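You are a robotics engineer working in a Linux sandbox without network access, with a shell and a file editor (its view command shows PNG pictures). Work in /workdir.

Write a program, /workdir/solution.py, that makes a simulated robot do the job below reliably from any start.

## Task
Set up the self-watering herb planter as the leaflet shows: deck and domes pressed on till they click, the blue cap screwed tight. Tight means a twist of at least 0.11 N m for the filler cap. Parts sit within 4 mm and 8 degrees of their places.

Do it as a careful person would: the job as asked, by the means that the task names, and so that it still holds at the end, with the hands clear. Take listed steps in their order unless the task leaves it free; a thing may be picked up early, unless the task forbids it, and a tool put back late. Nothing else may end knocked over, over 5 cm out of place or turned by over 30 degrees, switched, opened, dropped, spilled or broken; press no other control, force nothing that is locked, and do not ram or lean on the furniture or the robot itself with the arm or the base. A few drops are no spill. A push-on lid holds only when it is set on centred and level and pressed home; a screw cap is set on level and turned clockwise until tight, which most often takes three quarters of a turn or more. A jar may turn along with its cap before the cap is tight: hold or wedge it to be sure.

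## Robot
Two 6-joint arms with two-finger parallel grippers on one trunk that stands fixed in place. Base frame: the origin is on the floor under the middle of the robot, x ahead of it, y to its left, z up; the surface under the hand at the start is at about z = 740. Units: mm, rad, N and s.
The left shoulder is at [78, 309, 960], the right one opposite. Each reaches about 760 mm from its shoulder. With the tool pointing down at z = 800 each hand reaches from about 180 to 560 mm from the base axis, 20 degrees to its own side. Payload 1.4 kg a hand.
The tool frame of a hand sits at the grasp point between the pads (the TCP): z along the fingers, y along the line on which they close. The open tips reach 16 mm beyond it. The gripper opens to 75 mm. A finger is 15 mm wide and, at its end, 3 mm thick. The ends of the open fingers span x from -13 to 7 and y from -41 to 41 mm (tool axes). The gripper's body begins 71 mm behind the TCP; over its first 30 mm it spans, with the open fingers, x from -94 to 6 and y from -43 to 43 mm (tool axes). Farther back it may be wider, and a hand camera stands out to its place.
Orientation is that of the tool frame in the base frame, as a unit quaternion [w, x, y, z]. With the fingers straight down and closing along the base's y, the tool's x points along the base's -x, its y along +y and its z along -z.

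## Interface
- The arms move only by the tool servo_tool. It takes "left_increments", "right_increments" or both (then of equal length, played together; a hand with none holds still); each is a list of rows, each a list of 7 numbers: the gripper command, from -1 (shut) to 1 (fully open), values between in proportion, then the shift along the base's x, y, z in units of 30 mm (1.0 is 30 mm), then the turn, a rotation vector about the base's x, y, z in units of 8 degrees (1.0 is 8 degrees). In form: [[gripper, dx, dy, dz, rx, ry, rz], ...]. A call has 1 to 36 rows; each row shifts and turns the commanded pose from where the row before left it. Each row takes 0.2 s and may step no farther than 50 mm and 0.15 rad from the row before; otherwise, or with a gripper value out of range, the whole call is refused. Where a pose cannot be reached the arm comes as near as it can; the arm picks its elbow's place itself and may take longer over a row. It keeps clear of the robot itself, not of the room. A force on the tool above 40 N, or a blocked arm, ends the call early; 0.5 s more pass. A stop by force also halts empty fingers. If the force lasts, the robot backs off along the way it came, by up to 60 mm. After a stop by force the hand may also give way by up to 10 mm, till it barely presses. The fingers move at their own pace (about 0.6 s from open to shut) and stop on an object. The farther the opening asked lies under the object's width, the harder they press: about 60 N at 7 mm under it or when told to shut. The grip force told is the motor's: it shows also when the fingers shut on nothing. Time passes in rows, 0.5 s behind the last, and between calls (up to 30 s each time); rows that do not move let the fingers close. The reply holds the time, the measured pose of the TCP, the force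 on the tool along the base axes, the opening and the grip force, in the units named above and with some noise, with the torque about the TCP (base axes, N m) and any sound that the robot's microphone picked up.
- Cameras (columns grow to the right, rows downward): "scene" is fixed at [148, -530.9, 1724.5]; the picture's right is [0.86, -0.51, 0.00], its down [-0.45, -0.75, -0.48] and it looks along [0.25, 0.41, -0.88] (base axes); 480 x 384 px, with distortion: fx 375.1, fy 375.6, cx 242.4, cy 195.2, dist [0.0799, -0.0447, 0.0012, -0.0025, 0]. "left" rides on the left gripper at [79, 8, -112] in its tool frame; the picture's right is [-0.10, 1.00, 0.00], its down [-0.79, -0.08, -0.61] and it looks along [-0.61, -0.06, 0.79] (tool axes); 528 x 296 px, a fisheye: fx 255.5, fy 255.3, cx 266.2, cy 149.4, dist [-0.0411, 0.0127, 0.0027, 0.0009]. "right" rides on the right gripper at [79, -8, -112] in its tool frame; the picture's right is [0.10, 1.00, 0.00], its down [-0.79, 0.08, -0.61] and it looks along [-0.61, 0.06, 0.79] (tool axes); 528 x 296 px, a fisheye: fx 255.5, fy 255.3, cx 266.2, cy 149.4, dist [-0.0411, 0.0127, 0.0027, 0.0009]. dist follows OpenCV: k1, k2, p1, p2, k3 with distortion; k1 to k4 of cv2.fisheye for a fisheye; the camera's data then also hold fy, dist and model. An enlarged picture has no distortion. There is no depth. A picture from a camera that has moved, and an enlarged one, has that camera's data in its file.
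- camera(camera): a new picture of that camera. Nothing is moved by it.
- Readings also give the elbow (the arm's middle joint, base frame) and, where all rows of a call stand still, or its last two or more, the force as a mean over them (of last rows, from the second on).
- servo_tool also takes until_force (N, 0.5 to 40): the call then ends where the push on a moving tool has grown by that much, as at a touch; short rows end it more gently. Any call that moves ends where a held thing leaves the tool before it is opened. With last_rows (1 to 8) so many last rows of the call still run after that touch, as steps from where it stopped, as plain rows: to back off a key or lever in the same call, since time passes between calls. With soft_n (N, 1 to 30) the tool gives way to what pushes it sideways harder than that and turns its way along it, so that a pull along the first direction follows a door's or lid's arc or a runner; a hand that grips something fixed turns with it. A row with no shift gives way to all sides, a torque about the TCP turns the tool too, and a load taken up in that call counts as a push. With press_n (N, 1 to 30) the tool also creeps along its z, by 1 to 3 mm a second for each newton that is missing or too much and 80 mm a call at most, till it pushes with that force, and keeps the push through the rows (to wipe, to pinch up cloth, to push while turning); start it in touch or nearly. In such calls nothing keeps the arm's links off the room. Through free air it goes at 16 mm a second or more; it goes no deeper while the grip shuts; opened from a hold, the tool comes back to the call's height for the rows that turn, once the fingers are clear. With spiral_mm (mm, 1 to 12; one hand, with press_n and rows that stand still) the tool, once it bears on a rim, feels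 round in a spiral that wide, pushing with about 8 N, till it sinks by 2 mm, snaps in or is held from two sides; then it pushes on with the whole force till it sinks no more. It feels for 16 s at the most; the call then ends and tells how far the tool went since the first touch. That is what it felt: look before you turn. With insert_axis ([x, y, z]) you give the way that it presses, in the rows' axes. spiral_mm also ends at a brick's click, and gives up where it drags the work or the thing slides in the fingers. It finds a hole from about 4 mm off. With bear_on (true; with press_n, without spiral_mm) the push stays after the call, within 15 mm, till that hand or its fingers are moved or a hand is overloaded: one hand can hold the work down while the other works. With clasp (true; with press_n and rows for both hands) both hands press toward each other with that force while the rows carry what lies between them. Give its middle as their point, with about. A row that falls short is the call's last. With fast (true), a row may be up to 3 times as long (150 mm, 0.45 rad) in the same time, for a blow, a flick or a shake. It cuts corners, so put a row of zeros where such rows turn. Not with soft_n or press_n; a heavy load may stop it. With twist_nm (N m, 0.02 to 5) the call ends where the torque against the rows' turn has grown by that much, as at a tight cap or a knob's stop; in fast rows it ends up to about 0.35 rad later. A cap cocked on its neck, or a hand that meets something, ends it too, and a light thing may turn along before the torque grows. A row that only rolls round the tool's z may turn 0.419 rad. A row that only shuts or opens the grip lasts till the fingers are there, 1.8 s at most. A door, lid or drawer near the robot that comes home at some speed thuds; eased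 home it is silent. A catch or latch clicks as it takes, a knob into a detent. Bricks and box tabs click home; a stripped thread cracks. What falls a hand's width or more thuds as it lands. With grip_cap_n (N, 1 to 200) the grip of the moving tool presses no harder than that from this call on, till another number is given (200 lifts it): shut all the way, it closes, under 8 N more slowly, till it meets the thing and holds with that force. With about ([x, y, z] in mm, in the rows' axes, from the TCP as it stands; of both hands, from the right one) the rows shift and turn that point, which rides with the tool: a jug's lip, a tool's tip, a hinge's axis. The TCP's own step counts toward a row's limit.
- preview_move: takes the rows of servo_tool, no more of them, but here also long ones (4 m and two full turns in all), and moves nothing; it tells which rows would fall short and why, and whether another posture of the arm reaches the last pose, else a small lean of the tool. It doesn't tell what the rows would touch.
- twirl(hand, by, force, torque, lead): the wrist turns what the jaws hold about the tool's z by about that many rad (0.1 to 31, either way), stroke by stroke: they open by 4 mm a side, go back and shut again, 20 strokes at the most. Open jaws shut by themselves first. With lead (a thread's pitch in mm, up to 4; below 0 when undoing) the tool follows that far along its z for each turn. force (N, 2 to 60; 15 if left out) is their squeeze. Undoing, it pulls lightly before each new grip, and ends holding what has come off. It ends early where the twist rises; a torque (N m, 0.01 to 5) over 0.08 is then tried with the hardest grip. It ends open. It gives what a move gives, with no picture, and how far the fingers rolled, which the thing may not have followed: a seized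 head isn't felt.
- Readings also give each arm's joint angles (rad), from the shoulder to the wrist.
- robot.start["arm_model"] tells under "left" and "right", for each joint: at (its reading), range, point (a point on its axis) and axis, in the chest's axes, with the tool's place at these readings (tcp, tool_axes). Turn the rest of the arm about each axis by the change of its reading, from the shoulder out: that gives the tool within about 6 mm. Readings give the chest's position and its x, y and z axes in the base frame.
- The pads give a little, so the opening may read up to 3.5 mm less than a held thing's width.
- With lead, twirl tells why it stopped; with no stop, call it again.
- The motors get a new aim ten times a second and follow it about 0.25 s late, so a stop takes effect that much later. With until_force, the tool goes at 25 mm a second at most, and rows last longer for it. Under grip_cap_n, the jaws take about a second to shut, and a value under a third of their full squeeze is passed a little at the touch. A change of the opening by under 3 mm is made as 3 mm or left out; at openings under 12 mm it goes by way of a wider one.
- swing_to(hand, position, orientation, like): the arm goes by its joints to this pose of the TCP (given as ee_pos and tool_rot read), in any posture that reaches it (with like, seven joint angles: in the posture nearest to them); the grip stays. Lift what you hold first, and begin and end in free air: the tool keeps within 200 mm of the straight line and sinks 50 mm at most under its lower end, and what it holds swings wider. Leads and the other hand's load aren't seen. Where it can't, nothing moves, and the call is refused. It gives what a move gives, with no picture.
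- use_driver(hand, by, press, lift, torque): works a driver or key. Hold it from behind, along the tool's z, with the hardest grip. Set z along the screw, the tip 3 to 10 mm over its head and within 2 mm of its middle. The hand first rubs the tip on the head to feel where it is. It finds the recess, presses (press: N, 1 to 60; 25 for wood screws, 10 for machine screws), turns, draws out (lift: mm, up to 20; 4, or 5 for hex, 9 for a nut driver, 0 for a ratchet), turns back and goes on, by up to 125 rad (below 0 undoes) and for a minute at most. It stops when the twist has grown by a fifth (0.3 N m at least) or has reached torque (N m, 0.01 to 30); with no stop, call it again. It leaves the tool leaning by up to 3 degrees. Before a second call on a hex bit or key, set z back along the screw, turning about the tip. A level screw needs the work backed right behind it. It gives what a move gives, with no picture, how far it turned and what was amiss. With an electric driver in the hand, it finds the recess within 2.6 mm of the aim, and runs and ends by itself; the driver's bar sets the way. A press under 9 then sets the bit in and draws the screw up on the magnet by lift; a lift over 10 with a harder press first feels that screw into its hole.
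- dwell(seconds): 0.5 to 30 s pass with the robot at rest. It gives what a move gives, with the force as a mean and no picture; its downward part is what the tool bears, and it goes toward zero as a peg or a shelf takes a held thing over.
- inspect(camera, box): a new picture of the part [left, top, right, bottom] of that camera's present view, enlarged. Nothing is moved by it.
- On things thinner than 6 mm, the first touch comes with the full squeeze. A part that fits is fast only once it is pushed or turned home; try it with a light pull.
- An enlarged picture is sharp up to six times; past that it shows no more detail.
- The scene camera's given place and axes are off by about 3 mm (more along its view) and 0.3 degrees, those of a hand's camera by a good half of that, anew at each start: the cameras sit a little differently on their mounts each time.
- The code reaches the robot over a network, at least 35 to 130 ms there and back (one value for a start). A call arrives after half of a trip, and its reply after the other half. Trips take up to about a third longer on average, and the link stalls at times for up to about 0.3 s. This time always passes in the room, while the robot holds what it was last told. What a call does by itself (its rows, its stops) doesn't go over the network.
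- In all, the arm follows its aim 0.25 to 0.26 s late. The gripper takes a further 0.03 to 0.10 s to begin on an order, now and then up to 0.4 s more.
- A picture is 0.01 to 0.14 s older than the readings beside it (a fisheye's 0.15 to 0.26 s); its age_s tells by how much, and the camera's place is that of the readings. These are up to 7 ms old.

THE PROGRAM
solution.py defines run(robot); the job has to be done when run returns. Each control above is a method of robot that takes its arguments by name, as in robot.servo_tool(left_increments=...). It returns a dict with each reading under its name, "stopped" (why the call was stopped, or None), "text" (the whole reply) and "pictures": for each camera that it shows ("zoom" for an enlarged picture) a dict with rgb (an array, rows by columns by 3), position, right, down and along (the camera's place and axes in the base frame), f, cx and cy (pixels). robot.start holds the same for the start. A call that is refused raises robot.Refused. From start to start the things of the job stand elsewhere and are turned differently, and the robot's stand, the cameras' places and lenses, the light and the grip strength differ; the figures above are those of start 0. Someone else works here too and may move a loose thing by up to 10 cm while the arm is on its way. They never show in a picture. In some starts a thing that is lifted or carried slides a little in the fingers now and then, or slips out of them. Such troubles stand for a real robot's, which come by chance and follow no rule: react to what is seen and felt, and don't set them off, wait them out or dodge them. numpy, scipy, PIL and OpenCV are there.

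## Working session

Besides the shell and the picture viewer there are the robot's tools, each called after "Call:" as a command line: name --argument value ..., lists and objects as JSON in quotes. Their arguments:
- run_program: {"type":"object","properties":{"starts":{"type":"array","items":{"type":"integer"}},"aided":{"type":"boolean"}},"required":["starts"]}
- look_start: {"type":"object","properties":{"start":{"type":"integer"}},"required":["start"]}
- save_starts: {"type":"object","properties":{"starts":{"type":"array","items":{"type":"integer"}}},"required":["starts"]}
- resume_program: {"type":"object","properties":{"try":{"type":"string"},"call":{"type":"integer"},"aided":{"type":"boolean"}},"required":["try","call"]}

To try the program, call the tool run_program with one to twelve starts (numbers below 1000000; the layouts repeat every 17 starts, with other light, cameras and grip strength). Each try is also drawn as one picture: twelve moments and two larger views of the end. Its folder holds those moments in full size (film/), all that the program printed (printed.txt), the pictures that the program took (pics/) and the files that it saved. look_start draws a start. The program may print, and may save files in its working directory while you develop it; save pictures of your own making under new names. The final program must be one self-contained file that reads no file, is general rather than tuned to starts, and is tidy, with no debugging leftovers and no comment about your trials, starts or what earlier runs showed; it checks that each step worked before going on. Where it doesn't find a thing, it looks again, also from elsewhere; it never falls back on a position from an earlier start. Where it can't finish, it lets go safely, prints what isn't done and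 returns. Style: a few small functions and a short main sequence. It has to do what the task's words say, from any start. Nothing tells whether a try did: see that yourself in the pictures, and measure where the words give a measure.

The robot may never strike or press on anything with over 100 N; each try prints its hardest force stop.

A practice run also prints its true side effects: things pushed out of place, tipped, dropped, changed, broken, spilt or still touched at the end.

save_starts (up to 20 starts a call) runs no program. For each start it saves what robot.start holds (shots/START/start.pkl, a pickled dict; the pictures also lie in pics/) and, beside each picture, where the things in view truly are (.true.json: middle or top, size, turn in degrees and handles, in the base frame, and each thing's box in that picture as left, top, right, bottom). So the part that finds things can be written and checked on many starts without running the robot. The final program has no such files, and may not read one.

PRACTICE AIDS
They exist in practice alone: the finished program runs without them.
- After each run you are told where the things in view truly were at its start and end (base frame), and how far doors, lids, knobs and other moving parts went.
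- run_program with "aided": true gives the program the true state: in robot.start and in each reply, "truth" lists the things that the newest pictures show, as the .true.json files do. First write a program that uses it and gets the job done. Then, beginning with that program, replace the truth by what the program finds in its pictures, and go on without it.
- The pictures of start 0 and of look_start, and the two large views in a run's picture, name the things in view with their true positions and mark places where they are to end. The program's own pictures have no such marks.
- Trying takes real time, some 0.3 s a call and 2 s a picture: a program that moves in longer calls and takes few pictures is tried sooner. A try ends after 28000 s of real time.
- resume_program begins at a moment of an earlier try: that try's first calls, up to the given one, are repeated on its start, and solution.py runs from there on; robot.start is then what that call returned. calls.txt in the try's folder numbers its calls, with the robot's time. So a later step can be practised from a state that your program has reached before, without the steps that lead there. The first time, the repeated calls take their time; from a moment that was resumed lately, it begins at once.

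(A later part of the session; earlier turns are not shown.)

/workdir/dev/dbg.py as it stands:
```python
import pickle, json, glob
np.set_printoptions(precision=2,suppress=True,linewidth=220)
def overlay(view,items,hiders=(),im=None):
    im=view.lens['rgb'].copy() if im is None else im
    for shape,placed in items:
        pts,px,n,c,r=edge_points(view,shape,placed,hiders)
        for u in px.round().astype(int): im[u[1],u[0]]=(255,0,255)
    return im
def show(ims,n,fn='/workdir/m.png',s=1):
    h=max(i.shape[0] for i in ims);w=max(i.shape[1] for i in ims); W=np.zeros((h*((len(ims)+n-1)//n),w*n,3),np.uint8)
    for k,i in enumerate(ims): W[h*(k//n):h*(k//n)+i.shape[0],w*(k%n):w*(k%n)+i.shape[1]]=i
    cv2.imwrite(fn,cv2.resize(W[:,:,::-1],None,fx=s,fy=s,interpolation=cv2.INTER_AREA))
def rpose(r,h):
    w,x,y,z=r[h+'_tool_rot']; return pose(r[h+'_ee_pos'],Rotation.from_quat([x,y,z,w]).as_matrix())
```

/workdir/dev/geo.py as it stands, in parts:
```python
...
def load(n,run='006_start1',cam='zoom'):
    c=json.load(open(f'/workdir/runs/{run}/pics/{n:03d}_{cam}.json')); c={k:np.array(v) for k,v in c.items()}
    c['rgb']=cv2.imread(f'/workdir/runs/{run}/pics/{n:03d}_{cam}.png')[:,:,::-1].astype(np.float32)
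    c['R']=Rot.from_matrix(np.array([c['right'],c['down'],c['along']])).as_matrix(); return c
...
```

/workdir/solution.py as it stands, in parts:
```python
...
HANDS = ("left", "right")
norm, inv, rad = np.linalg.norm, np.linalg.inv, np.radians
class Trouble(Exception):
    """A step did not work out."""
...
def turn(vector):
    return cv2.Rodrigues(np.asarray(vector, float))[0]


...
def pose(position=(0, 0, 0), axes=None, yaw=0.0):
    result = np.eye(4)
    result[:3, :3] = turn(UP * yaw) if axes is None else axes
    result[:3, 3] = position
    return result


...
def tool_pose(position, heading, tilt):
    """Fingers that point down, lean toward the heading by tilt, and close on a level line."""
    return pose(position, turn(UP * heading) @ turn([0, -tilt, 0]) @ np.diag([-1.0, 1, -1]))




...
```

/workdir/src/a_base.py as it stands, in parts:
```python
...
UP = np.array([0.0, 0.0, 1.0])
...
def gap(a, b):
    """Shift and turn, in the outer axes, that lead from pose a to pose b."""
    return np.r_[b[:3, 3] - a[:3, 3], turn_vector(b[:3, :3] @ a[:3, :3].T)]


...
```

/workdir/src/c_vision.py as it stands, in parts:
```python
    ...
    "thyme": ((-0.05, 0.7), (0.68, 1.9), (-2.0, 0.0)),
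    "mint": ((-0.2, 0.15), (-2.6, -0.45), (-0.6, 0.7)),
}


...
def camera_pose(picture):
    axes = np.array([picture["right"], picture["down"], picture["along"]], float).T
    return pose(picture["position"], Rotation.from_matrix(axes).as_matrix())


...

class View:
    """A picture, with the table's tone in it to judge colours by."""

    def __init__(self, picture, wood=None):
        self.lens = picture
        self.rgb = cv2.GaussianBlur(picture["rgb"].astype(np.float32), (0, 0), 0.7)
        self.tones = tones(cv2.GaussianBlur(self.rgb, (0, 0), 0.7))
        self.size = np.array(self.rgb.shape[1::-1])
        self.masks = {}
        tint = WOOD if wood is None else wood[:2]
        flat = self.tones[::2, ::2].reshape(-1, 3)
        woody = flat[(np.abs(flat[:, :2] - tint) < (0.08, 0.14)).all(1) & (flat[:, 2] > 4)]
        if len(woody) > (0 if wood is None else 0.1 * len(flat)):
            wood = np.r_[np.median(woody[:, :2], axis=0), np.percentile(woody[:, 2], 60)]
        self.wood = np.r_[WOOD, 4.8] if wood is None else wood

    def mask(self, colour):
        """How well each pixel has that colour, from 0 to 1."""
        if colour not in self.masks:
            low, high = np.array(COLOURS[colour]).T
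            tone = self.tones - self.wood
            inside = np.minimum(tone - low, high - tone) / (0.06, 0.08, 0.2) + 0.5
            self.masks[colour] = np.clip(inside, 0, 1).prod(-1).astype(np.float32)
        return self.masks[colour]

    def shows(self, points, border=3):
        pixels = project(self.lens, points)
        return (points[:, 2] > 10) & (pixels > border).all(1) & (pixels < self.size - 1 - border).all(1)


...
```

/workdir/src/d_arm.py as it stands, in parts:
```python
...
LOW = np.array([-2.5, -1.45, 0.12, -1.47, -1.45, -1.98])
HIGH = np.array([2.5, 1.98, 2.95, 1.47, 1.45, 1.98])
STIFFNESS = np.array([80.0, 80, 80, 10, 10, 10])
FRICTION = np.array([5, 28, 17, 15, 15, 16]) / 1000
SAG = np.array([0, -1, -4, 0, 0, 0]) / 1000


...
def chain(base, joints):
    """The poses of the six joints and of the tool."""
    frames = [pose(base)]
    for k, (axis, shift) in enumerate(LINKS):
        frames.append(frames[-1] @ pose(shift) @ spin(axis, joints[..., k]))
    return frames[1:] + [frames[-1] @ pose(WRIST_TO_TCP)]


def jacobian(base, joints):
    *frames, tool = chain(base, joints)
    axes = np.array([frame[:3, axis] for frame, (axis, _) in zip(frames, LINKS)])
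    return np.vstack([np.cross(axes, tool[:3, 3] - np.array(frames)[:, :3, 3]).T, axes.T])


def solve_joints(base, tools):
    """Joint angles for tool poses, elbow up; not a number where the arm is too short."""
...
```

```bash
cd /workdir; head -c 1500 runs/010_start1/printed.txt; cat > /tmp/t.py <<'E'
import pickle,numpy as np
for f in 'a_base d_arm'.split(): exec(open(f'src/{f}.py').read())
np.set_printoptions(precision=0,suppress=True,linewidth=200)
base=np.array([60,-300,960.])
for run in('1','18'):
  L=pickle.load(open(f'runs/010_start{run}/log.pkl','rb'))
  t0=0
  for l in L:
    tag=l['tag'][0] if isinstance(l['tag'],tuple) else l['tag']
    if tag in('smooth','trim','j2'):
        t=l['tag'][1]; g=gap(chain(base,t)[-1],chain(base,l['q'])[-1])[:3]; u=np.array([np.cos(t[0]),np.sin(t[0]),0]); 
        print(tag[0],(l['q']-t)[1:5]*1000,'%.1f %.1f %.1f'%(g@u,g@np.cross(UP,u),g[2]),end='\n' if tag=='j2' else ' | ')
    elif run=='1' and l['r']['time']>115: print(tag,'%.1f'%(l['r']['time']-t0),[x for x in l['r']['text'].split('\n') if not x.startswith(('left','right_','chest','time','right joints'))],l['r']['stopped'])
    t0=l['r']['time']
E
python /tmp/t.py
```

```text
bend 1.2724034262433217
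bend 1.0018726624114516
touch [ 339.6 -301.   752.6] cmd-q [  10.   150.2   29.3 -166.6   18.8   21. ] F [-1.2  0.7  0.7] [-0.02, -0.09, 0.02] stopped in row 12 (right hand): the force on the tool passed its limit at 40 N (the readings are from after the stop); the commanded pose is now the measured one
time: 104.8 stopped in row 12 (right hand): the force on the tool passed its limit at 40 N (the readings are from after the stop); the commanded pose is now the measured one
still [ 340.  -301.4  753.1] cmd-q [  12.   152.2   30.3 -168.6   19.8   21. ] F [-1.5  0.5 -0.2] [-0.02, -0.06, -0.03] None
still [ 340.  -301.4  753.1] cmd-q [  12.   152.2   30.3 -168.6   19.8   21. ] F [-1.5  0.2 -0.3] [-0.04, -0.03, -0.03] None
J [  -0.  -260.1 -185.1  -79.6   -0.5    0.1]
up [ 339.2 -301.   764.4] cmd-q [ -2.  -15.2 -10.7  30.   -1.    0. ] F [-0.4  0.1 -2.9] [0.0, -0.04, 0.0] None
back [ 336.2 -300.4  752.8] cmd-q [ -4.   4.  -4. -21.  -1.   0.] F [-4.  -0.9  6.6] [-0.02, -0.1, 0.03] None
ff5 [ 335.5 -301.   752.6] cmd-q [-2.  20.3  7.6 15.8 -0.7 -0. ] F [-3.4  0.4  7.7] [0.02, -0.09, -0.05] None
ff10 [ 335.1 -301.5  752.4] cmd-q [ 0.  36.5 19.1 53.6 -0.5 -0.1] F [-1.2  0.8 11.3] [0.0, 0.03, 0.01] None
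ff20 [ 335.1 -300.4  752.4] cmd-q [ -4.   69.   42.3 133.2   0.   -0.2] F [-2.4  0.5 13.1] [0.07, 0.01, 0.01] None
ff30 [ 335.1 -300.4  752.4] cmd-q [ -4.  101.5  65.4 212.8   0.5  -0.2] F [-2.  -0.1 12.9] [0.02, 0.04, 0.03] None
ff10 [ 335.8 -300.4  752.6] cmds [-0.  3. -4.  2.] 0.0 -1.5 -0.2 | t [ 0.  2.  1. -0.] -0.8 0.0 -0.9 | t [ 0. -2.  3. -2.] -0.0 -0.8 0.3 | j [-3.  0.  0.  1.] 0.3 -1.3 1.6
s [-2.  8. -9. -3.] -0.3 -1.9 -0.3 | t [-2.  0. -0.  3.] 0.2 -1.6 1.1 | t [0. 0. 3. 1.] -0.6 -0.2 -0.4 | j [ 3.  0.  0. -2.] -0.3 0.3 -1.6
s [ 1.  1. -2. -1.] 0.1 -3.3 -0.3 | t [ 0.  0. -3. -3.] 0.6 -0.0 0.4 | t [ 0.  0.  4. -2.] -0.8 0.3 -0.5 | j [-2.  0.  2.  0.] -0.2 -1.1 0.8
s [ -4.  10. -13.  -1.] 0.2 -2.3 0.5 | t [ 0.  0. -5. -1.] 1.0 -1.6 0.6 | t [ 0.  0. -5. -2.] 1.0 -0.8 0.6 | j [-1. -2.  0.  0.] 0.7 1.1 1.2
s [-6.  8. -9. -1.] 0.1 -3.4 1.8 | t [0. 0. 6. 0.] -1.2 -0.6 -0.8 | t [ 0.  0. -3.  0.] 0.6 0.0 0.4 | j [-4.  0.  2. -2.] 0.0 -0.8 1.9
s [-4.  2. -2. -1.] 0.2 -2.3 1.4 | t [0. 0. 5. 1.] -1.1 -1.8 -0.5 | t [ 0.  0.  5. -1.] -1.1 0.2 -0.5 | j [-3. -1.  2.  0.] 0.2 0.0 1.7
s [-1. -1. -0. -1.] 0.3 -2.3 0.6 | t [-2.  0. -1. -2.] 0.4 -1.4 1.2 | t [ 2.  0. -8. -0.] 1.6 0.0 -0.3 | j [ 1. -2.  0. -2.] 0.5 0.3 0.1
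s [-6.  8. -5.  1.] -0.6 -2.7 0.7 | t [ 0.  0. -6. -4.] 1.3 -0.4 0.6 | t [ 0.  0. -5.  1.] 1.1 -0.2 0.5 | j [-3. -2.  2.  0.] 0.4 -0.5 2.1
s [-6.  9. -9. -3.] 0.0 -3.1 0.7 | t [ 0.  0.  5. -5.] -1.1 -0.8 -0.5 | t [ 0.  0. -2. -4.] 0.4 -0.4 0.2 | j [ 4.  0.  0. -2.] -0.4 0.3 -2.1
s [-1. -1. -4. -1.] 1.2 -3.4 1.0 | t [-2.  2.  0. -3.] -0.4 -0.1 0.4 | t [ 0. -2.  1. -1.] 0.3 0.2 0.6 | j [-2.  0.  2.  0.] -0.2 -1.1 0.9
ff 0.8 ["right hand out of reach, approached as far as the arm can: row 1 (row 1: the arm would meet the robot's body; short by 14.0 mm and 0.052 rad)", 'stops so far: 1, the hardest at 40 N'] None
ff 1.5 ['stops so far: 2, the hardest at 43 N', 'stopped in row 5 (right hand): the force on the tool passed its limit at 43 N (the readings are from after the stop); the commanded pose is now the measured one'] stopped in row 5 (right hand): the force on the tool passed its limit at 43 N (the readings are from after the stop); the commanded pose is now the measured one
ff 1.8 ['stops so far: 2, the hardest at 43 N'] None
dz 1.8 ['stops so far: 2, the hardest at 43 N'] None
dz 1.8 ['stops so far: 2, the hardest at 43 N'] None
dz 1.8 ['stops so far: 2, the hardest at 43 N'] None
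dz 1.8 ['stops so far: 2, the hardest at 43 N'] None
None 0.9 ['stops so far: 2, the hardest at 43 N'] None
down 2.3 ['stops so far: 2, the hardest at 43 N'] None
press 2.2 ['stops so far: 2, the hardest at 43 N'] None
still 1.2 ['stops so far: 2, the hardest at 43 N'] None
None 0.9 ['stops so far: 2, the hardest at 43 N'] None
down 2.4 ['stops so far: 2, the hardest at 43 N'] None
spiral 17.4 ['the right tool went since the first touch: [-0.2, 0.7, 0.0]', 'stops so far: 2, the hardest at 43 N'] None
still 1.2 ['stops so far: 2, the hardest at 43 N'] None
None 0.8 ['stops so far: 2, the hardest at 43 N'] None
s [-0.  6. -9.  1.] 0.1 -1.3 -0.7 | t [ 0.  0.  1. -4.] -0.2 -0.4 -0.1 | t [0. 0. 1. 1.] -0.2 -0.2 -0.1 | j [0. 0. 0. 2.] 0.0 -1.4 -0.0
s [-2.  3. -4.  1.] 0.2 -1.3 0.8 | t [0. 0. 4. 2.] -0.8 -1.4 -0.5 | t [ 0.  0.  6. -2.] -1.2 0.3 -0.8 | j [1. 0. 2. 0.] -0.5 -1.1 -0.8
s [-0.  1. -6. -1.] 1.0 -1.2 0.8 | t [ 0.  0. 10. -1.] -2.1 -0.9 -1.3 | t [ 0.  0.  7. -2.] -1.4 -0.8 -0.9 | j [0. 0. 2. 0.] -0.4 -0.0 -0.3
s [-0.  5. -6.  2.] -0.2 -1.4 -0.7 | t [0. 0. 7. 4.] -1.4 -1.8 -0.9 | t [ 0. -2.  6. -2.] -0.6 -0.8 -0.1 | j [0. 0. 0. 0.] 0.0 0.0 0.0
s [-0.  5. -9.  6.] 0.4 -2.2 -0.3 | t [ 0.  0.  0. -1.] -0.0 -0.9 -0.0 | t [ 0. -2.  2. -1.] 0.2 -0.9 0.5 | j [4. 0. 0. 2.] -0.4 -0.3 -2.1
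s [-4.  1. -2. -1.] 0.5 -2.2 1.7 | t [0. 0. 1. 3.] -0.2 -0.5 -0.1 | t [ 0.  0.  6. -0.] -1.4 -1.1 -0.6 | j [ 2. -2.  0. -2.] 0.4 -0.2 -0.4
s [-3. -1. -0. -1.] 0.5 -1.1 1.7 | t [ 0. -2.  2. -2.] 0.1 -0.8 0.5 | t [0. 0. 3. 5.] -0.7 -0.8 -0.3 | j [5. 0. 2. 0.] -1.0 -0.0 -2.8
s [-1. -5. -0. -1.] 1.5 -2.1 2.0 | t [0. 0. 5. 3.] -1.1 -0.5 -0.5 | t [ 0.  0.  0. -3.] -0.0 -0.6 -0.0 | j [ 4. -1.  1. -2.] -0.4 0.3 -1.9
s [-1. -5. -2. -1.] 1.9 -2.1 2.2 | t [ 0.  0.  2. -2.] -0.5 -0.8 -0.2 | t [0. 0. 2. 3.] -0.4 -0.5 -0.2 | j [ 4. -1.  2.  2.] -0.6 -0.4 -1.9
s [-4.  1. -4. -5.] 1.0 -2.4 1.9 | t [ 0.  0. -1.  2.] 0.2 -0.9 0.1 | t [ 0. -2. -3. -0.] 1.2 0.0 1.0 | j [6. 0. 1. 0.] -0.9 -0.0 -3.3
```

```bash
cd /workdir; python - <<'E'
s=open('src/d_arm.py').read()
s=s.replace('''FRICTION = np.array([5, 28, 17, 15, 15, 16]) / 1000
SAG = np.array([0, -1, -4, 0, 0, 0]) / 1000
''','''FRICTION = np.array([6, 28, 17, 15, 15, 16]) / 1000
PLAY = np.array([2.5, 1.5, 0.5, 1.5, 3, 3]) / 1000
OPEN = 75.0
''')
s+='''

def eased(count):
    """Shares of a way, row by row, that start softly and end more softly."""
    speed = np.minimum(np.minimum(np.arange(1, count + 1) / 2, np.arange(count, 0, -1) / 4), 1)
    return np.cumsum(speed) / speed.sum()


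class Arm:
    """One arm, steered in its joints so that their friction can be allowed for.

    Joint angles and poses are the true ones as far as they are known: the readings plus learned offsets."""

    def __init__(self, robot, side):
        self.robot, self.side = robot, side
        self.inward = 1 if side == "right" else -1
        self.base = np.array([60.0, -300.0 * self.inward, 960.0])
        self.offsets, self.slack, self.bias = np.zeros(6), np.zeros(6), np.zeros(6)
        self.friction, self.opening_asked, self.held = FRICTION.copy(), OPEN, None
        self.sounds = ""
        self.read(robot.start)
        self.aim = self.forward(self.reading)
        self.mount = inv(self.aim) @ camera_pose(robot.start["pictures"][side])

    def forward(self, joints):
        return chain(self.base, joints)[-1]

    def solve(self, tools):
        """Joint angles for tool poses; not a number where they are out of reach."""
        joints = solve_joints(self.base, tools)
        fine = ((joints - self.offsets > LOW) & (joints - self.offsets < HIGH)).all(-1, keepdims=True)
        return np.where(fine, joints, np.nan)

    def around(self, bearing, radius, height, heading=0.0, tilt=0.0):
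        """A tool pose told from the shoulder, in degrees that count toward the other arm."""
        bearing, heading = rad(bearing) * self.inward, rad(bearing + heading) * self.inward
        place = self.base[:2] + radius * np.array([np.cos(bearing), np.sin(bearing)])
        return tool_pose((*place, height), heading, rad(tilt))

    @property
    def joints(self):
        return self.reading + self.offsets - self.slack

    @property
    def tool(self):
        return self.forward(self.joints)

    @property
    def camera(self):
        return self.tool @ self.mount

    def read(self, reply):
        joints = np.delete(reply[self.side + "_joint angles"], 2) - (0, 0, 0, 0, np.pi / 2, 0)
        joints *= (self.inward, 1, 1, 1, self.inward, self.inward)
        rates = jacobian(self.base, joints)[:3]
        miss = reply[self.side + "_ee_pos"] - self.forward(joints)[:3, 3]
        self.reading = joints + rates.T @ np.linalg.solve(rates @ rates.T + np.eye(3) * 200 ** 2, miss)
        self.opening, self.reply = reply[self.side + "_opening"], reply

    def send(self, commands, **options):
        """Plays joint commands, one a row; tells whether all of them ran."""
        rows, grip = [], self.opening_asked / OPEN * 2 - 1
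        for target in self.forward(np.array(commands)):
            step = gap(self.aim, target)
            parts = int(np.ceil(max(norm(step[:3]) / 49, norm(step[3:]) / 0.148, 1)))
            rows += [[grip, *(step / parts / np.repeat([30, rad(8)], 3)).tolist()]] * parts
            self.aim = target
        for batch in np.array_split(rows, (len(rows) + 35) // 36):
            self.read(self.robot.servo_tool(**{self.side + "_increments": batch.tolist()}, **options))
            text = self.reply["text"]
            trace("sent", self, len(batch))  # DEV
            self.sounds += " ".join(line for line in text.lower().splitlines() if "sound" in line or "heard" in line)
            if "now the measured one" in text:
                self.aim = self.forward(self.reading)
                return False
            if self.reply["stopped"] or "out of reach" in text:
                self.rest()
                return False
        return True

    def rest(self):
        """Sets the command to where the arm is."""
        self.aim = self.forward(self.reading)
        x, y, z, w = Rotation.from_matrix(self.aim[:3, :3]).as_quat()
        try:
            self.read(self.robot.swing_to(hand=self.side, position=self.aim[:3, 3].tolist(), orientation=[w, x, y, z]))
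        except self.robot.Refused:
            pass

    def follow(self, path, speeds=40.0, push=0.0, free=True, least=6, **options):
        """Goes through joint angles at speeds in mm a row, and ends pushing down with a force."""
        path = np.vstack([self.joints, path])
        tools = self.forward(path)
        steps = np.array([gap(a, b) for a, b in zip(tools, tools[1:])])
        effort = np.maximum(norm(steps[:, :3], axis=1), norm(steps[:, 3:], axis=1) * 330) / speeds
        effort = np.r_[0, np.cumsum(np.maximum(effort, np.abs(np.diff(path, axis=0)).max(1) / 0.2) + 1e-6)]
        times = eased(max(least, int(effort[-1] + 3))) * effort[-1]
        course = np.vstack([path[:1], np.stack([np.interp(times, effort, joint) for joint in path.T], 1)])
        way, mark, slack, commands = np.zeros(6), path[0], self.slack, []
        for k, joints in enumerate(course):
            ahead = course[min(k + (3 if k == 0 else 1), len(course) - 1)] - mark
            moving = (np.abs(ahead) > 0.0015) | (ahead * way > 0)
            way, mark = np.where(moving, np.sign(ahead), way), np.where(moving, joints, mark)
            slack = np.where(way == 0, slack, way * PLAY)
            commands.append(joints - self.offsets + slack + self.bias + way * self.friction)
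        load = jacobian(self.base, path[-1])[2] * -push / 1000 / STIFFNESS
        relaxed = commands[-1] - way * self.friction
        ending = [commands[-1] + load / 2, commands[-1] + load, commands[-1] + load] if push else [commands[-1], relaxed]
        self.slack = slack
        done = self.send([(commands[0] + self.reading + self.bias) / 2, *commands, *ending], **options)
        trace("follow", self, path, way, free and done and not push)  # DEV
        if done and free and not push:
            telling = np.abs(course[-1] - course[-6:][0]) > 0.008
            miss = np.clip(path[-1] - self.joints, -0.02, 0.02) * telling
            self.bias += 0.35 * miss
            self.friction = np.clip(self.friction + 0.15 * miss * way, FRICTION * 0.5, FRICTION * 2)
        return done

    def line(self, *tools, start=None):
        """Joint angles along straight ways from pose to pose."""
        frames = []
        for a, b in zip((self.tool if start is None else start, *tools), tools):
            step = gap(a, b)
            count = int(max(norm(step[:3]) / 10, norm(step[3:]) / 0.05)) + 1
            frames += [pose(a[:3, 3] + step[:3] * u, turn(step[3:] * u) @ a[:3, :3])
                       for u in np.linspace(0, 1, count + 1)[1:]]
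        return self.solve(np.array(frames))

    def glide(self, *tools, speed=12.0, **options):
        path = self.line(*tools)
        if np.isnan(path[-1]).any():
            raise Trouble(f"the {self.side} arm does not reach")
        return self.follow(path[~np.isnan(path).any(1)], speed, **options)

    def grip(self, opening, force=200):
        self.opening_asked = float(np.clip(opening, 0, OPEN))
        self.send([self.reading + self.bias], grip_cap_n=force)
'''
open('src/d_arm.py','w').write(s)

s=open('src/c_vision.py').read()
s=s.replace('''class View:''','''def rays(lens, pixels):
    """Directions, in the camera's axes, of the lines of sight through pixels."""
    flat = (np.asarray(pixels, float) - (lens["cx"], lens["cy"])) / lens["f"]
    if lens.get("model") != "fisheye":
        return np.c_[flat, np.ones(len(flat))]
    seen = norm(flat, axis=1) + 1e-9
    angle = seen / (1 + lens["dist"][0] * seen ** 2 + lens["dist"][1] * seen ** 4)
    return np.c_[flat * (np.sin(angle) / seen)[:, None], np.cos(angle)]


class View:''')
s=s.replace('''    "mint": ((-0.2, 0.15), (-2.6, -0.45), (-0.6, 0.7)),
''','''    "mint": ((-0.2, 0.15), (-2.6, -0.45), (-0.6, 0.7)),
    "finger": ((-0.45, 0.0), (0.15, 0.8), (-4.0, -0.55)),
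''')
open('src/c_vision.py','w').write(s)
E
cat > dev/trace.py <<'E'
import pickle, time as _t
np.set_printoptions(precision=1,suppress=True,linewidth=220)
TR=[]
def trace(tag,*a):
    if tag=='sent':
        arm=a[0]; x=[l for l in arm.reply['text'].split('\n') if not l.startswith(('left_','right_','chest','time','right joints','left joints','stops so far'))]
        if x: print('   >',arm.side,' | '.join(x)[:260])
        TR.append((tag,arm.side,arm.reply['time'],arm.reading.copy(),arm.reply.get('truth')))
    elif tag=='follow':
        arm,path,way,free=a; TR.append((tag,arm.side,path,way,free,arm.joints,arm.bias.copy(),arm.friction.copy()))
    else: TR.append((tag,*a))
def dump(): pickle.dump(TR,open('trace.pkl','wb'))
E
cat > dev/p11.py <<'E'
POSES=((35,330,990,0,10),(35,480,900,0,0),(28,520,900,45,25),(48,560,910,-45,30),(40,430,880,-15,45),(60,430,920,-65,5),(10,420,900,60,10),(-5,500,920,0,22),(-5,330,930,0,0),(-35,400,930,0,12))
def run(robot):
    arms=[Arm(robot,s) for s in HANDS]
    try:
        for a in arms: a.follow([a.solve(a.around(-35,290,1000))])
        for a in arms:
            for p in POSES:
                q=a.solve(a.around(*p)); a.follow([q])
                trace('view',a.side,a.reading,a.slack,a.mount,robot.camera(camera=a.side)['pictures'][a.side],q)
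            a.follow([a.solve(a.around(-35,290,1000))])
        if abs(robot.start['left_ee_pos'][1]-438.8)<.2:
          for a in arms[1:]:
            for b in(-40,0,30,60):
              for tilt,dh in((0,0),(0,90),(0,-90),(25,0),(-30,0)):
                for r in range(300,120,-15):
                    T=a.around(b,r,770,dh,tilt); mid=a.around(b,330,900,dh,tilt)
                    rows=[[1,*(gap(x,y)/np.repeat([30,rad(8)],3)).tolist()] for x,y in((a.aim,mid),(mid,T))]
                    t=robot.preview_move(right_increments=rows)['text']
                    if 'short' in t: print(b,tilt,dh,r,T[:2,3],solve_joints(a.base,T)*100,t[28:110]); break
    finally: dump()
E
cat > build.sh <<'E'
#!/bin/sh
# usage: build.sh [probe]   (dev build)
cd /workdir; if [ -n "$1" ]; then cat src/[a-y]*.py dev/trace.py dev/$1.py > solution.py; else cat src/*.py dev/trace.py > solution.py; fi; python -c "import solution"
E
chmod +x build.sh; ./build.sh p11; python - <<'E'
from solution import *
class R: start=pickle.load(open('shots/0/start.pkl','rb'))
a=Arm(R,'left')
for p in POSES: print(a.solve(a.around(*p))*100)
E
```

```text
[-61.1  22.9 151.4 122.4  -0.   -0. ]
[nan nan nan nan nan nan]
[-44.5  88.8  87.1 107.8  31.7  77.9]
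[nan nan nan nan nan nan]
[-76.3  24.  213.2   1.2 -22.9 -23.5]
[ -98.7   68.9  112.3  128.8   -7.7 -107.3]
[-20.4  60.6 133.2 111.2  14.8 101.1]
[  8.7  74.2 105.   96.6   0.    0. ]
[  8.7  40.4 153.6 120.2  -0.   -0. ]
[ 61.1  47.8 141.2 104.1   0.    0. ]
```

```bash
cd /workdir; sed -i 's/(35,480,900,0,0)/(35,440,900,0,0)/; s/(48,560,910,-45,30)/(48,515,910,-45,30)/' dev/p11.py; ./build.sh p11; python - <<'E'
from solution import *
class R: start=pickle.load(open('shots/0/start.pkl','rb'))
a=Arm(R,'left')
for p in POSES[1:4]: print(a.solve(a.around(*p))*100)
E
```

```text
[-61.1  93.7  77.8 142.6  -0.   -0. ]
[-44.5  88.8  87.1 107.8  31.7  77.9]
[-90.4  78.  104.2  95.7 -38.6 -78. ]
```

Call:
run_program --starts '[0,19,3,22,7,26,10,28,32]'

```text
start 0: the program ran to its end; ended at 83 s after 148 calls; force stops 0; side effects: none; picture: runs/011_start0/film.png
truly, at the start (base frame, mm): planter trough middle [543.0, 39.0, 772.0], turned -106.0 degrees; clay wick middle [308.0, -324.0, 760.0], turned 63.0 degrees; plant cup middle [409.0, 415.0, 761.0], turned 84.0 degrees; peat pellet middle [530.0, 359.0, 763.0], turned 117.0 degrees; basil marker middle [543.0, -365.0, 770.0], turned -90.0 degrees; clay wick middle [472.0, -254.0, 760.0], turned -119.0 degrees; plant cup middle [357.0, 317.0, 761.0], turned -156.0 degrees; peat pellet middle [639.0, 270.0, 763.0], turned -61.0 degrees; thyme marker middle [544.0, -225.0, 770.0], turned -90.0 degrees; clay wick middle [662.0, -257.0, 760.0], turned -66.0 degrees; plant cup middle [477.0, 551.0, 761.0], turned 159.0 degrees; peat pellet middle [549.0, 273.0, 763.0], turned -149.0 degrees; mint marker middle [543.0, -295.0, 770.0], turned -90.0 degrees; level float middle [593.0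, -240.0, 781.0], turned -116.0 degrees; planter deck middle [348.0, 63.0, 757.0], turned -92.0 degrees; seed dome middle [394.0, 535.0, 762.0], turned 18.0 degrees
truly, at the end (base frame, mm): planter trough middle [543.0, 39.0, 772.0], turned -106.0 degrees; clay wick middle [308.0, -324.0, 760.0], turned 63.0 degrees; plant cup middle [409.0, 415.0, 761.0], turned 84.0 degrees; peat pellet middle [530.0, 359.0, 763.0], turned 117.0 degrees; basil marker middle [543.0, -365.0, 770.0], turned -90.0 degrees; clay wick middle [472.0, -254.0, 760.0], turned -119.0 degrees; plant cup middle [357.0, 317.0, 761.0], turned -156.0 degrees; peat pellet middle [639.0, 270.0, 763.0], turned -61.0 degrees; thyme marker middle [544.0, -225.0, 770.0], turned -90.0 degrees; clay wick middle [662.0, -257.0, 760.0], turned -66.0 degrees; plant cup middle [477.0, 551.0, 761.0], turned 159.0 degrees; peat pellet middle [549.0, 273.0, 763.0], turned -149.0 degrees; mint marker middle [543.0, -295.0, 770.0], turned -90.0 degrees; level float middle [593.0, -240.0, 781.0], turned -116.0 degrees; planter deck middle [348.0, 63.0, 757.0], turned -92.0 degrees; seed dome middle [394.0, 535.0, 762.0], turned 18.0 degrees
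9.8  24.3 255.1  -8.9   0.    0. ]  row 2 (row 2: the arm would meet the robot's body; short by 23.0 mm and 0.0 rad; 
-40 -30 0 300 [ 289.8 -492.8] [-69.8 103.7 135.4 127.4  -0.    0. ]  row 1, 2 (row 1: joint 4 at its end (1 is at the shoulder); short by 56.0 mm and 
0 0 0 135 [ 195. -300.] [  0.    8.9 272.5  32.7  -0.    0. ]  row 2 (row 2: the arm would meet the robot's body; short by 12.0 mm and 0.0 rad; 
0 0 90 165 [ 225. -300.] [  26.     6.1  275.7   32.3   -0.  -131.1]  row 2 (row 2: the arm would meet the robot's body; short by 4.0 mm and 0.0 rad; n
0 0 -90 165 [ 225. -300.] [-26.    6.1 275.7  32.3  -0.  131.1]  row 2 (row 2: the arm would meet the robot's body; short by 4.0 mm and 0.0 rad; n
0 25 0 240 [ 300. -300.] [  0.   10.7 273.3 -13.5  -0.    0. ]  row 2 (row 2: the arm would meet the robot's body; short by 16.0 mm and 0.0 rad; 
0 -30 0 300 [ 360. -300.] [  0.  103.7 135.4 127.4  -0.    0. ]  row 1, 2 (row 1: joint 4 at its end (1 is at the shoulder); short by 84.0 mm and 
30 0 0 150 [ 189.9 -225. ] [ 52.4  13.7 266.6  33.8  -0.   -0. ]  row 2 (row 2: the arm would meet the robot's body; short by 16.0 mm and 0.0 rad; 
30 0 90 225 [ 254.9 -187.5] [  71.6   24.4  252.3   37.6   -0.  -137.8]  row 2 (row 2: the arm would meet the robot's body; short by 17.0 mm and 0.0 rad; 
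30 0 -90 180 [ 215.9 -210. ] [ 28.4  11.  270.   33.2  -0.  133.2]  row 2 (row 2: the arm would meet the robot's body; short by 8.0 mm and 0.0 rad; n
30 25 0 255 [ 280.8 -172.5] [ 52.4  15.5 267.3 -12.3   0.    0. ]  row 2 (row 2: the arm would meet the robot's body; short by 20.0 mm and 0.0 rad; 
30 -30 0 300 [ 319.8 -150. ] [ 52.4 103.7 135.4 127.4   0.   -0. ]  row 1, 2 (row 1: joint 4 at its end (1 is at the shoulder); short by 87.0 mm and 
60 0 0 300 [210.  -40.2] [104.7  56.1 200.6  57.4  -0.    0. ]  row 2 (row 2: the arm would meet the robot's body; short by 51.0 mm and 0.0 rad; 
60 0 90 300 [210.  -40.2] [ 119.2   44.9  220.    49.2   -0.  -142.5]  row 1, 2 (row 1: joint 6 at its end (1 is at the shoulder); short by 252.0 mm and
60 0 -90 270 [195.  -66.2] [ 88.6  36.8 233.4  44.   -0.  141. ]  row 2 (row 2: the arm would meet the robot's body; short by 22.0 mm and 0.0 rad; 
60 25 0 300 [210.  -40.2] [104.7  28.5 248.9  -6.8   0.   -0. ]  row 2 (row 2: the arm would meet the robot's body; short by 66.0 mm and 0.0 rad; 
60 -30 0 300 [210.  -40.2] [104.7 103.7 135.4 127.4   0.    0. ]  row 1, 2 (row 1: joint 4 at its end (1 is at the shoulder); short by 78.0 mm and

start 19: the program ran to its end; ended at 81 s after 44 calls; force stops 0; side effects: none; picture: runs/011_start19/film.png
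truly, at the start (base frame, mm): planter trough middle [548.0, 124.0, 772.0], turned 87.0 degrees; clay wick middle [479.0, -257.0, 760.0], turned 121.0 degrees; plant cup middle [484.0, 482.0, 761.0], turned -152.0 degrees; peat pellet middle [527.0, 385.0, 763.0], turned -93.0 degrees; basil marker middle [567.0, -225.0, 770.0], turned -84.0 degrees; clay wick middle [544.0, -325.0, 760.0], turned 133.0 degrees; plant cup middle [572.0, 662.0, 761.0], turned 76.0 degrees; peat pellet middle [617.0, 328.0, 763.0], turned 151.0 degrees; thyme marker middle [552.0, -86.0, 770.0], turned -84.0 degrees; clay wick middle [288.0, -262.0, 760.0], turned 15.0 degrees; plant cup middle [382.0, 662.0, 761.0], turned 104.0 degrees; peat pellet middle [636.0, 563.0, 763.0], turned -49.0 degrees; mint marker middle [559.0, -155.0, 770.0], turned -84.0 degrees; level float middle [457.0, -74.0, 781.0], turned -70.0 degrees; planter deck middle [352.0, 128.0, 757.0], turned -94.0 degrees; seed dome middle [304.0, 515.0, 762.0], turned -33.0 degrees
truly, at the end (base frame, mm): planter trough middle [548.0, 124.0, 772.0], turned 87.0 degrees; clay wick middle [479.0, -257.0, 760.0], turned 121.0 degrees; plant cup middle [484.0, 482.0, 761.0], turned -152.0 degrees; peat pellet middle [527.0, 385.0, 763.0], turned -93.0 degrees; basil marker middle [567.0, -225.0, 770.0], turned -84.0 degrees; clay wick middle [544.0, -325.0, 760.0], turned 133.0 degrees; plant cup middle [572.0, 662.0, 761.0], turned 76.0 degrees; peat pellet middle [617.0, 328.0, 763.0], turned 151.0 degrees; thyme marker middle [552.0, -86.0, 770.0], turned -84.0 degrees; clay wick middle [288.0, -262.0, 760.0], turned 15.0 degrees; plant cup middle [382.0, 662.0, 761.0], turned 104.0 degrees; peat pellet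 middle [636.0, 563.0, 763.0], turned -49.0 degrees; mint marker middle [559.0, -155.0, 770.0], turned -84.0 degrees; level float middle [457.0, -74.0, 781.0], turned -70.0 degrees; planter deck middle [352.0, 128.0, 757.0], turned -94.0 degrees; seed dome middle [304.0, 515.0, 762.0], turned -33.0 degrees

start 3: the program ran to its end; ended at 83 s after 44 calls; force stops 0; side effects: none; picture: runs/011_start3/film.png
truly, at the start (base frame, mm): planter trough middle [521.0, 26.0, 772.0], turned 86.0 degrees; clay wick middle [422.0, -161.0, 760.0], turned -103.0 degrees; plant cup middle [657.0, 268.0, 761.0], turned -19.0 degrees; peat pellet middle [348.0, 468.0, 763.0], turned -45.0 degrees; basil marker middle [574.0, -352.0, 770.0], turned -82.0 degrees; clay wick middle [511.0, -152.0, 760.0], turned -88.0 degrees; plant cup middle [417.0, 258.0, 761.0], turned -152.0 degrees; peat pellet middle [732.0, 499.0, 763.0], turned -38.0 degrees; thyme marker middle [555.0, -213.0, 770.0], turned -82.0 degrees; clay wick middle [269.0, -199.0, 760.0], turned 131.0 degrees; plant cup middle [626.0, 385.0, 761.0], turned 91.0 degrees; peat pellet middle [281.0, 333.0, 763.0], turned 122.0 degrees; mint marker middle [564.0, -282.0, 770.0], turned -82.0 degrees; level float middle [431.0, -234.0, 781.0], turned -100.0 degrees; planter deck middle [362.0, 52.0, 757.0], turned -89.0 degrees; seed dome middle [528.0, 291.0, 762.0], turned -165.0 degrees
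truly, at the end (base frame, mm): planter trough middle [521.0, 26.0, 772.0], turned 86.0 degrees; clay wick middle [422.0, -161.0, 760.0], turned -103.0 degrees; plant cup middle [657.0, 268.0, 761.0], turned -19.0 degrees; peat pellet middle [348.0, 468.0, 763.0], turned -45.0 degrees; basil marker middle [574.0, -352.0, 770.0], turned -82.0 degrees; clay wick middle [511.0, -152.0, 760.0], turned -88.0 degrees; plant cup middle [417.0, 258.0, 761.0], turned -152.0 degrees; peat pellet middle [732.0, 499.0, 763.0], turned -38.0 degrees; thyme marker middle [555.0, -213.0, 770.0], turned -82.0 degrees; clay wick middle [269.0, -199.0, 760.0], turned 131.0 degrees; plant cup middle [626.0, 385.0, 761.0], turned 91.0 degrees; peat pellet middle [281.0, 333.0, 763.0], turned 122.0 degrees; mint marker middle [564.0, -282.0, 770.0], turned -82.0 degrees; level float middle [431.0, -234.0, 781.0], turned -100.0 degrees; planter deck middle [362.0, 52.0, 757.0], turned -89.0 degrees; seed dome middle [528.0, 291.0, 762.0], turned -165.0 degrees

start 22: the program ran to its end; ended at 81 s after 44 calls; force stops 0; side effects: none; picture: runs/011_start22/film.png
truly, at the start (base frame, mm): planter trough middle [572.0, -6.0, 772.0], turned -98.0 degrees; clay wick middle [689.0, -443.0, 760.0], turned 131.0 degrees; plant cup middle [308.0, 403.0, 761.0], turned -70.0 degrees; peat pellet middle [617.0, 429.0, 763.0], turned 0.0 degrees; basil marker middle [575.0, -353.0, 770.0], turned -94.0 degrees; clay wick middle [417.0, -219.0, 760.0], turned -70.0 degrees; plant cup middle [534.0, 469.0, 761.0], turned -40.0 degrees; peat pellet middle [352.0, 245.0, 763.0], turned 31.0 degrees; thyme marker middle [585.0, -214.0, 770.0], turned -94.0 degrees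; clay wick middle [452.0, -3.0, 760.0], turned 157.0 degrees; plant cup middle [458.0, 198.0, 761.0], turned 162.0 degrees; peat pellet middle [468.0, 293.0, 763.0], turned 133.0 degrees; mint marker middle [580.0, -284.0, 770.0], turned -94.0 degrees; level float middle [454.0, -145.0, 781.0], turned -70.0 degrees; planter deck middle [347.0, -21.0, 757.0], turned -96.0 degrees; seed dome middle [549.0, 223.0, 762.0], turned -2.0 degrees
truly, at the end (base frame, mm): planter trough middle [572.0, -6.0, 772.0], turned -98.0 degrees; clay wick middle [689.0, -443.0, 760.0], turned 131.0 degrees; plant cup middle [308.0, 403.0, 761.0], turned -70.0 degrees; peat pellet middle [617.0, 429.0, 763.0], turned 0.0 degrees; basil marker middle [575.0, -353.0, 770.0], turned -94.0 degrees; clay wick middle [417.0, -219.0, 760.0], turned -70.0 degrees; plant cup middle [534.0, 469.0, 761.0], turned -40.0 degrees; peat pellet middle [352.0, 245.0, 763.0], turned 31.0 degrees; thyme marker middle [585.0, -214.0, 770.0], turned -94.0 degrees; clay wick middle [452.0, -3.0, 760.0], turned 157.0 degrees; plant cup middle [458.0, 198.0, 761.0], turned 162.0 degrees; peat pellet middle [468.0, 293.0, 763.0], turned 133.0 degrees; mint marker middle [580.0, -284.0, 770.0], turned -94.0 degrees; level float middle [454.0, -145.0, 781.0], turned -70.0 degrees; planter deck middle [347.0, -21.0, 757.0], turned -96.0 degrees; seed dome middle [549.0, 223.0, 762.0], turned -2.0 degrees

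start 7: the program ran to its end; ended at 80 s after 44 calls; force stops 0; side effects: none; picture: runs/011_start7/film.png
truly, at the start (base frame, mm): planter trough middle [548.0, 6.0, 772.0], turned -105.0 degrees; clay wick middle [275.0, -91.0, 760.0], turned -168.0 degrees; plant cup middle [398.0, 209.0, 761.0], turned 60.0 degrees; peat pellet middle [472.0, 409.0, 763.0], turned 150.0 degrees; basil marker middle [686.0, -375.0, 770.0], turned -84.0 degrees; clay wick middle [402.0, -381.0, 760.0], turned 2.0 degrees; plant cup middle [323.0, 380.0, 761.0], turned -4.0 degrees; peat pellet middle [352.0, 309.0, 763.0], turned -173.0 degrees; thyme marker middle [670.0, -236.0, 770.0], turned -84.0 degrees; clay wick middle [539.0, -442.0, 760.0], turned -158.0 degrees; plant cup middle [431.0, 477.0, 761.0], turned -10.0 degrees; peat pellet middle [357.0, 502.0, 763.0], turned 75.0 degrees; mint marker middle [678.0, -306.0, 770.0], turned -84.0 degrees; level float middle [499.0, -188.0, 781.0], turned -101.0 degrees; planter deck middle [361.0, -31.0, 757.0], turned -89.0 degrees; seed dome middle [547.0, 231.0, 762.0], turned 106.0 degrees
truly, at the end (base frame, mm): planter trough middle [548.0, 6.0, 772.0], turned -105.0 degrees; clay wick middle [275.0, -91.0, 760.0], turned -168.0 degrees; plant cup middle [398.0, 209.0, 761.0], turned 60.0 degrees; peat pellet middle [472.0, 409.0, 763.0], turned 150.0 degrees; basil marker middle [686.0, -375.0, 770.0], turned -84.0 degrees; clay wick middle [402.0, -381.0, 760.0], turned 2.0 degrees; plant cup middle [323.0, 380.0, 761.0], turned -4.0 degrees; peat pellet middle [352.0, 309.0, 763.0], turned -173.0 degrees; thyme marker middle [670.0, -236.0, 770.0], turned -84.0 degrees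; clay wick middle [539.0, -442.0, 760.0], turned -158.0 degrees; plant cup middle [431.0, 477.0, 761.0], turned -10.0 degrees; peat pellet middle [357.0, 502.0, 763.0], turned 75.0 degrees; mint marker middle [678.0, -306.0, 770.0], turned -84.0 degrees; level float middle [499.0, -188.0, 781.0], turned -101.0 degrees; planter deck middle [361.0, -31.0, 757.0], turned -89.0 degrees; seed dome middle [547.0, 231.0, 762.0], turned 106.0 degrees

start 26: the program ran to its end; ended at 81 s after 44 calls; force stops 0; side effects: none; picture: runs/011_start26/film.png
truly, at the start (base frame, mm): planter trough middle [524.0, -48.0, 772.0], turned -90.0 degrees; clay wick middle [300.0, -345.0, 760.0], turned 75.0 degrees; plant cup middle [409.0, 297.0, 761.0], turned 127.0 degrees; peat pellet middle [656.0, 376.0, 763.0], turned 75.0 degrees; basil marker middle [524.0, -463.0, 770.0], turned -97.0 degrees; clay wick middle [536.0, -253.0, 760.0], turned -73.0 degrees; plant cup middle [741.0, 155.0, 761.0], turned 103.0 degrees; peat pellet middle [639.0, 111.0, 763.0], turned 31.0 degrees; thyme marker middle [541.0, -324.0, 770.0], turned -97.0 degrees; clay wick middle [380.0, -417.0, 760.0], turned -42.0 degrees; plant cup middle [567.0, 181.0, 761.0], turned 21.0 degrees; peat pellet middle [495.0, 150.0, 763.0], turned 116.0 degrees; mint marker middle [532.0, -393.0, 770.0], turned -97.0 degrees; level float middle [418.0, -195.0, 781.0], turned -74.0 degrees; planter deck middle [353.0, 1.0, 757.0], turned -76.0 degrees; seed dome middle [728.0, 238.0, 762.0], turned 117.0 degrees
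truly, at the end (base frame, mm): planter trough middle [524.0, -48.0, 772.0], turned -90.0 degrees; clay wick middle [300.0, -345.0, 760.0], turned 75.0 degrees; plant cup middle [409.0, 297.0, 761.0], turned 127.0 degrees; peat pellet middle [656.0, 376.0, 763.0], turned 75.0 degrees; basil marker middle [524.0, -463.0, 770.0], turned -97.0 degrees; clay wick middle [536.0, -253.0, 760.0], turned -73.0 degrees; plant cup middle [741.0, 155.0, 761.0], turned 103.0 degrees; peat pellet middle [639.0, 111.0, 763.0], turned 31.0 degrees; thyme marker middle [541.0, -324.0, 770.0], turned -97.0 degrees; clay wick middle [380.0, -417.0, 760.0], turned -42.0 degrees; plant cup middle [567.0, 181.0, 761.0], turned 21.0 degrees; peat pellet middle [495.0, 150.0, 763.0], turned 116.0 degrees; mint marker middle [532.0, -393.0, 770.0], turned -97.0 degrees; level float middle [418.0, -195.0, 781.0], turned -74.0 degrees; planter deck middle [353.0, 1.0, 757.0], turned -76.0 degrees; seed dome middle [728.0, 238.0, 762.0], turned 117.0 degrees

start 10: the program ran to its end; ended at 79 s after 44 calls; force stops 0; side effects: none; picture: runs/011_start10/film.png
truly, at the start (base frame, mm): planter trough middle [524.0, 52.0, 772.0], turned -90.0 degrees; clay wick middle [424.0, -253.0, 760.0], turned -9.0 degrees; plant cup middle [484.0, 286.0, 761.0], turned -81.0 degrees; peat pellet middle [627.0, 10.0, 763.0], turned 174.0 degrees; basil marker middle [524.0, -299.0, 770.0], turned -90.0 degrees; clay wick middle [590.0, -200.0, 760.0], turned 38.0 degrees; plant cup middle [365.0, 305.0, 761.0], turned -74.0 degrees; peat pellet middle [623.0, 105.0, 763.0], turned 72.0 degrees; thyme marker middle [523.0, -159.0, 770.0], turned -90.0 degrees;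 clay wick middle [572.0, -328.0, 760.0], turned -149.0 degrees; plant cup middle [554.0, 488.0, 761.0], turned -86.0 degrees; peat pellet middle [352.0, 388.0, 763.0], turned -14.0 degrees; mint marker middle [523.0, -229.0, 770.0], turned -90.0 degrees; level float middle [440.0, -187.0, 781.0], turned -93.0 degrees; planter deck middle [370.0, 72.0, 757.0], turned 86.0 degrees; seed dome middle [629.0, 297.0, 762.0], turned 171.0 degrees
truly, at the end (base frame, mm): planter trough middle [524.0, 52.0, 772.0], turned -90.0 degrees; clay wick middle [424.0, -253.0, 760.0], turned -9.0 degrees; plant cup middle [484.0, 286.0, 761.0], turned -81.0 degrees; peat pellet middle [627.0, 10.0, 763.0], turned 174.0 degrees; basil marker middle [524.0, -299.0, 770.0], turned -90.0 degrees; clay wick middle [590.0, -200.0, 760.0], turned 38.0 degrees; plant cup middle [365.0, 305.0, 761.0], turned -74.0 degrees; peat pellet middle [623.0, 105.0, 763.0], turned 72.0 degrees; thyme marker middle [523.0, -159.0, 770.0], turned -90.0 degrees; clay wick middle [572.0, -328.0, 760.0], turned -149.0 degrees; plant cup middle [554.0, 488.0, 761.0], turned -86.0 degrees; peat pellet middle [352.0, 388.0, 763.0], turned -14.0 degrees; mint marker middle [523.0, -229.0, 770.0], turned -90.0 degrees; level float middle [440.0, -187.0, 781.0], turned -93.0 degrees; planter deck middle [370.0, 72.0, 757.0], turned 86.0 degrees; seed dome middle [629.0, 297.0, 762.0], turned 171.0 degrees

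start 28: the program ran to its end; ended at 81 s after 44 calls; force stops 0; side effects: none; picture: runs/011_start28/film.png
truly, at the start (base frame, mm): planter trough middle [515.0, 41.0, 772.0], turned -94.0 degrees; clay wick middle [440.0, -362.0, 760.0], turned -179.0 degrees; plant cup middle [738.0, 410.0, 761.0], turned 62.0 degrees; peat pellet middle [318.0, 373.0, 763.0], turned -133.0 degrees; basil marker middle [624.0, -306.0, 770.0], turned -91.0 degrees; clay wick middle [282.0, -136.0, 760.0], turned 171.0 degrees; plant cup middle [562.0, 270.0, 761.0], turned 87.0 degrees; peat pellet middle [347.0, 313.0, 763.0], turned -26.0 degrees; thyme marker middle [626.0, -166.0, 770.0], turned -91.0 degrees; clay wick middle [612.0, -79.0, 760.0], turned 110.0 degrees; plant cup middle [552.0, 542.0, 761.0], turned 172.0 degrees; peat pellet middle [429.0, 255.0, 763.0], turned 70.0 degrees; mint marker middle [625.0, -236.0, 770.0], turned -91.0 degrees; level float middle [536.0, -198.0, 781.0], turned -96.0 degrees; planter deck middle [349.0, 66.0, 757.0], turned -93.0 degrees; seed dome middle [451.0, 359.0, 762.0], turned -169.0 degrees
truly, at the end (base frame, mm): planter trough middle [515.0, 41.0, 772.0], turned -94.0 degrees; clay wick middle [440.0, -362.0, 760.0], turned -179.0 degrees; plant cup middle [738.0, 410.0, 761.0], turned 62.0 degrees; peat pellet middle [318.0, 373.0, 763.0], turned -133.0 degrees; basil marker middle [624.0, -306.0, 770.0], turned -91.0 degrees; clay wick middle [282.0, -136.0, 760.0], turned 171.0 degrees; plant cup middle [562.0, 270.0, 761.0], turned 87.0 degrees; peat pellet middle [347.0, 313.0, 763.0], turned -26.0 degrees; thyme marker middle [626.0, -166.0, 770.0], turned -91.0 degrees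; clay wick middle [612.0, -79.0, 760.0], turned 110.0 degrees; plant cup middle [552.0, 542.0, 761.0], turned 172.0 degrees; peat pellet middle [429.0, 255.0, 763.0], turned 70.0 degrees; mint marker middle [625.0, -236.0, 770.0], turned -91.0 degrees; level float middle [536.0, -198.0, 781.0], turned -96.0 degrees; planter deck middle [349.0, 66.0, 757.0], turned -93.0 degrees; seed dome middle [451.0, 359.0, 762.0], turned -169.0 degrees

start 32: the program ran to its end; ended at 84 s after 44 calls; force stops 0; side effects: none; picture: runs/011_start32/film.png
truly, at the start (base frame, mm): planter trough middle [510.0, -74.0, 772.0], turned -90.0 degrees; clay wick middle [407.0, -419.0, 760.0], turned 17.0 degrees; plant cup middle [418.0, 221.0, 761.0], turned 172.0 degrees; peat pellet middle [572.0, 311.0, 763.0], turned -93.0 degrees; basil marker middle [573.0, -419.0, 770.0], turned -73.0 degrees; clay wick middle [656.0, -403.0, 760.0], turned 175.0 degrees; plant cup middle [590.0, 133.0, 761.0], turned -41.0 degrees; peat pellet middle [615.0, -41.0, 763.0], turned -178.0 degrees; thyme marker middle [533.0, -285.0, 770.0], turned -73.0 degrees; clay wick middle [482.0, -378.0, 760.0], turned -176.0 degrees; plant cup middle [340.0, 386.0, 761.0], turned 140.0 degrees; peat pellet middle [478.0, 146.0, 763.0], turned 159.0 degrees; mint marker middle [553.0, -352.0, 770.0], turned -73.0 degrees; level float middle [438.0, -287.0, 781.0], turned -106.0 degrees; planter deck middle [342.0, 6.0, 757.0], turned -93.0 degrees; seed dome middle [417.0, 337.0, 762.0], turned -87.0 degrees
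truly, at the end (base frame, mm): planter trough middle [510.0, -74.0, 772.0], turned -90.0 degrees; clay wick middle [407.0, -419.0, 760.0], turned 17.0 degrees; plant cup middle [418.0, 221.0, 761.0], turned 172.0 degrees; peat pellet middle [572.0, 311.0, 763.0], turned -93.0 degrees; clay wick middle [656.0, -403.0, 760.0], turned 175.0 degrees; plant cup middle [590.0, 133.0, 761.0], turned -41.0 degrees; peat pellet middle [615.0, -41.0, 763.0], turned -178.0 degrees; thyme marker middle [533.0, -285.0, 770.0], turned -73.0 degrees; clay wick middle [482.0, -378.0, 760.0], turned -176.0 degrees; plant cup middle [340.0, 386.0, 761.0], turned 140.0 degrees; peat pellet middle [478.0, 146.0, 763.0], turned 159.0 degrees; mint marker middle [553.0, -352.0, 770.0], turned -73.0 degrees; level float middle [438.0, -287.0, 781.0], turned -106.0 degrees; planter deck middle [342.0, 6.0, 757.0], turned -93.0 degrees; seed dome middle [417.0, 337.0, 762.0], turned -87.0 degrees; seed dome middle [453.0, 450.0, 762.0], turned -165.0 degrees
```

```bash
cd /workdir; head -5 runs/011_start0/printed.txt | cut -c1-170; python - <<'E'
from solution import *
exec(open('dev/dbg.py').read())
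T=[t for t in pickle.load(open('runs/011_start26/trace.pkl','rb')) if t[0]=='view']
show([T[i][5]['rgb'] for i in (0,1,2,3,4,5,6,7,8,9,10,17,18,19,13,16)],4,s=.75)
E
```

```text
-40 0 0 165 [ 186.4 -406.1] [-69.8  18.4 260.6  35.2  -0.    0. ]  row 2 (row 2: the arm would meet the robot's body; short by 8.0 mm and 0.0 rad; n
-40 0 90 195 [ 209.4 -425.3] [ -47.7   15.6  264.2   34.3   -0.  -134.9]  row 2 (row 2: the arm would meet the robot's body; short by 14.0 mm and 0.0 rad; 
-40 0 -90 210 [ 220.9 -435. ] [-90.4  20.  258.3  35.8  -0.  136.5]  row 2 (row 2: the arm would meet the robot's body; short by 25.0 mm and 0.0 rad; 
-40 25 0 285 [ 278.3 -483.2] [-69.8  24.3 255.1  -8.9   0.    0. ]  row 2 (row 2: the arm would meet the robot's body; short by 23.0 mm and 0.0 rad; 
-40 -30 0 300 [ 289.8 -492.8] [-69.8 103.7 135.4 127.4  -0.    0. ]  row 1, 2 (row 1: joint 4 at its end (1 is at the shoulder); short by 56.0 mm and 
```

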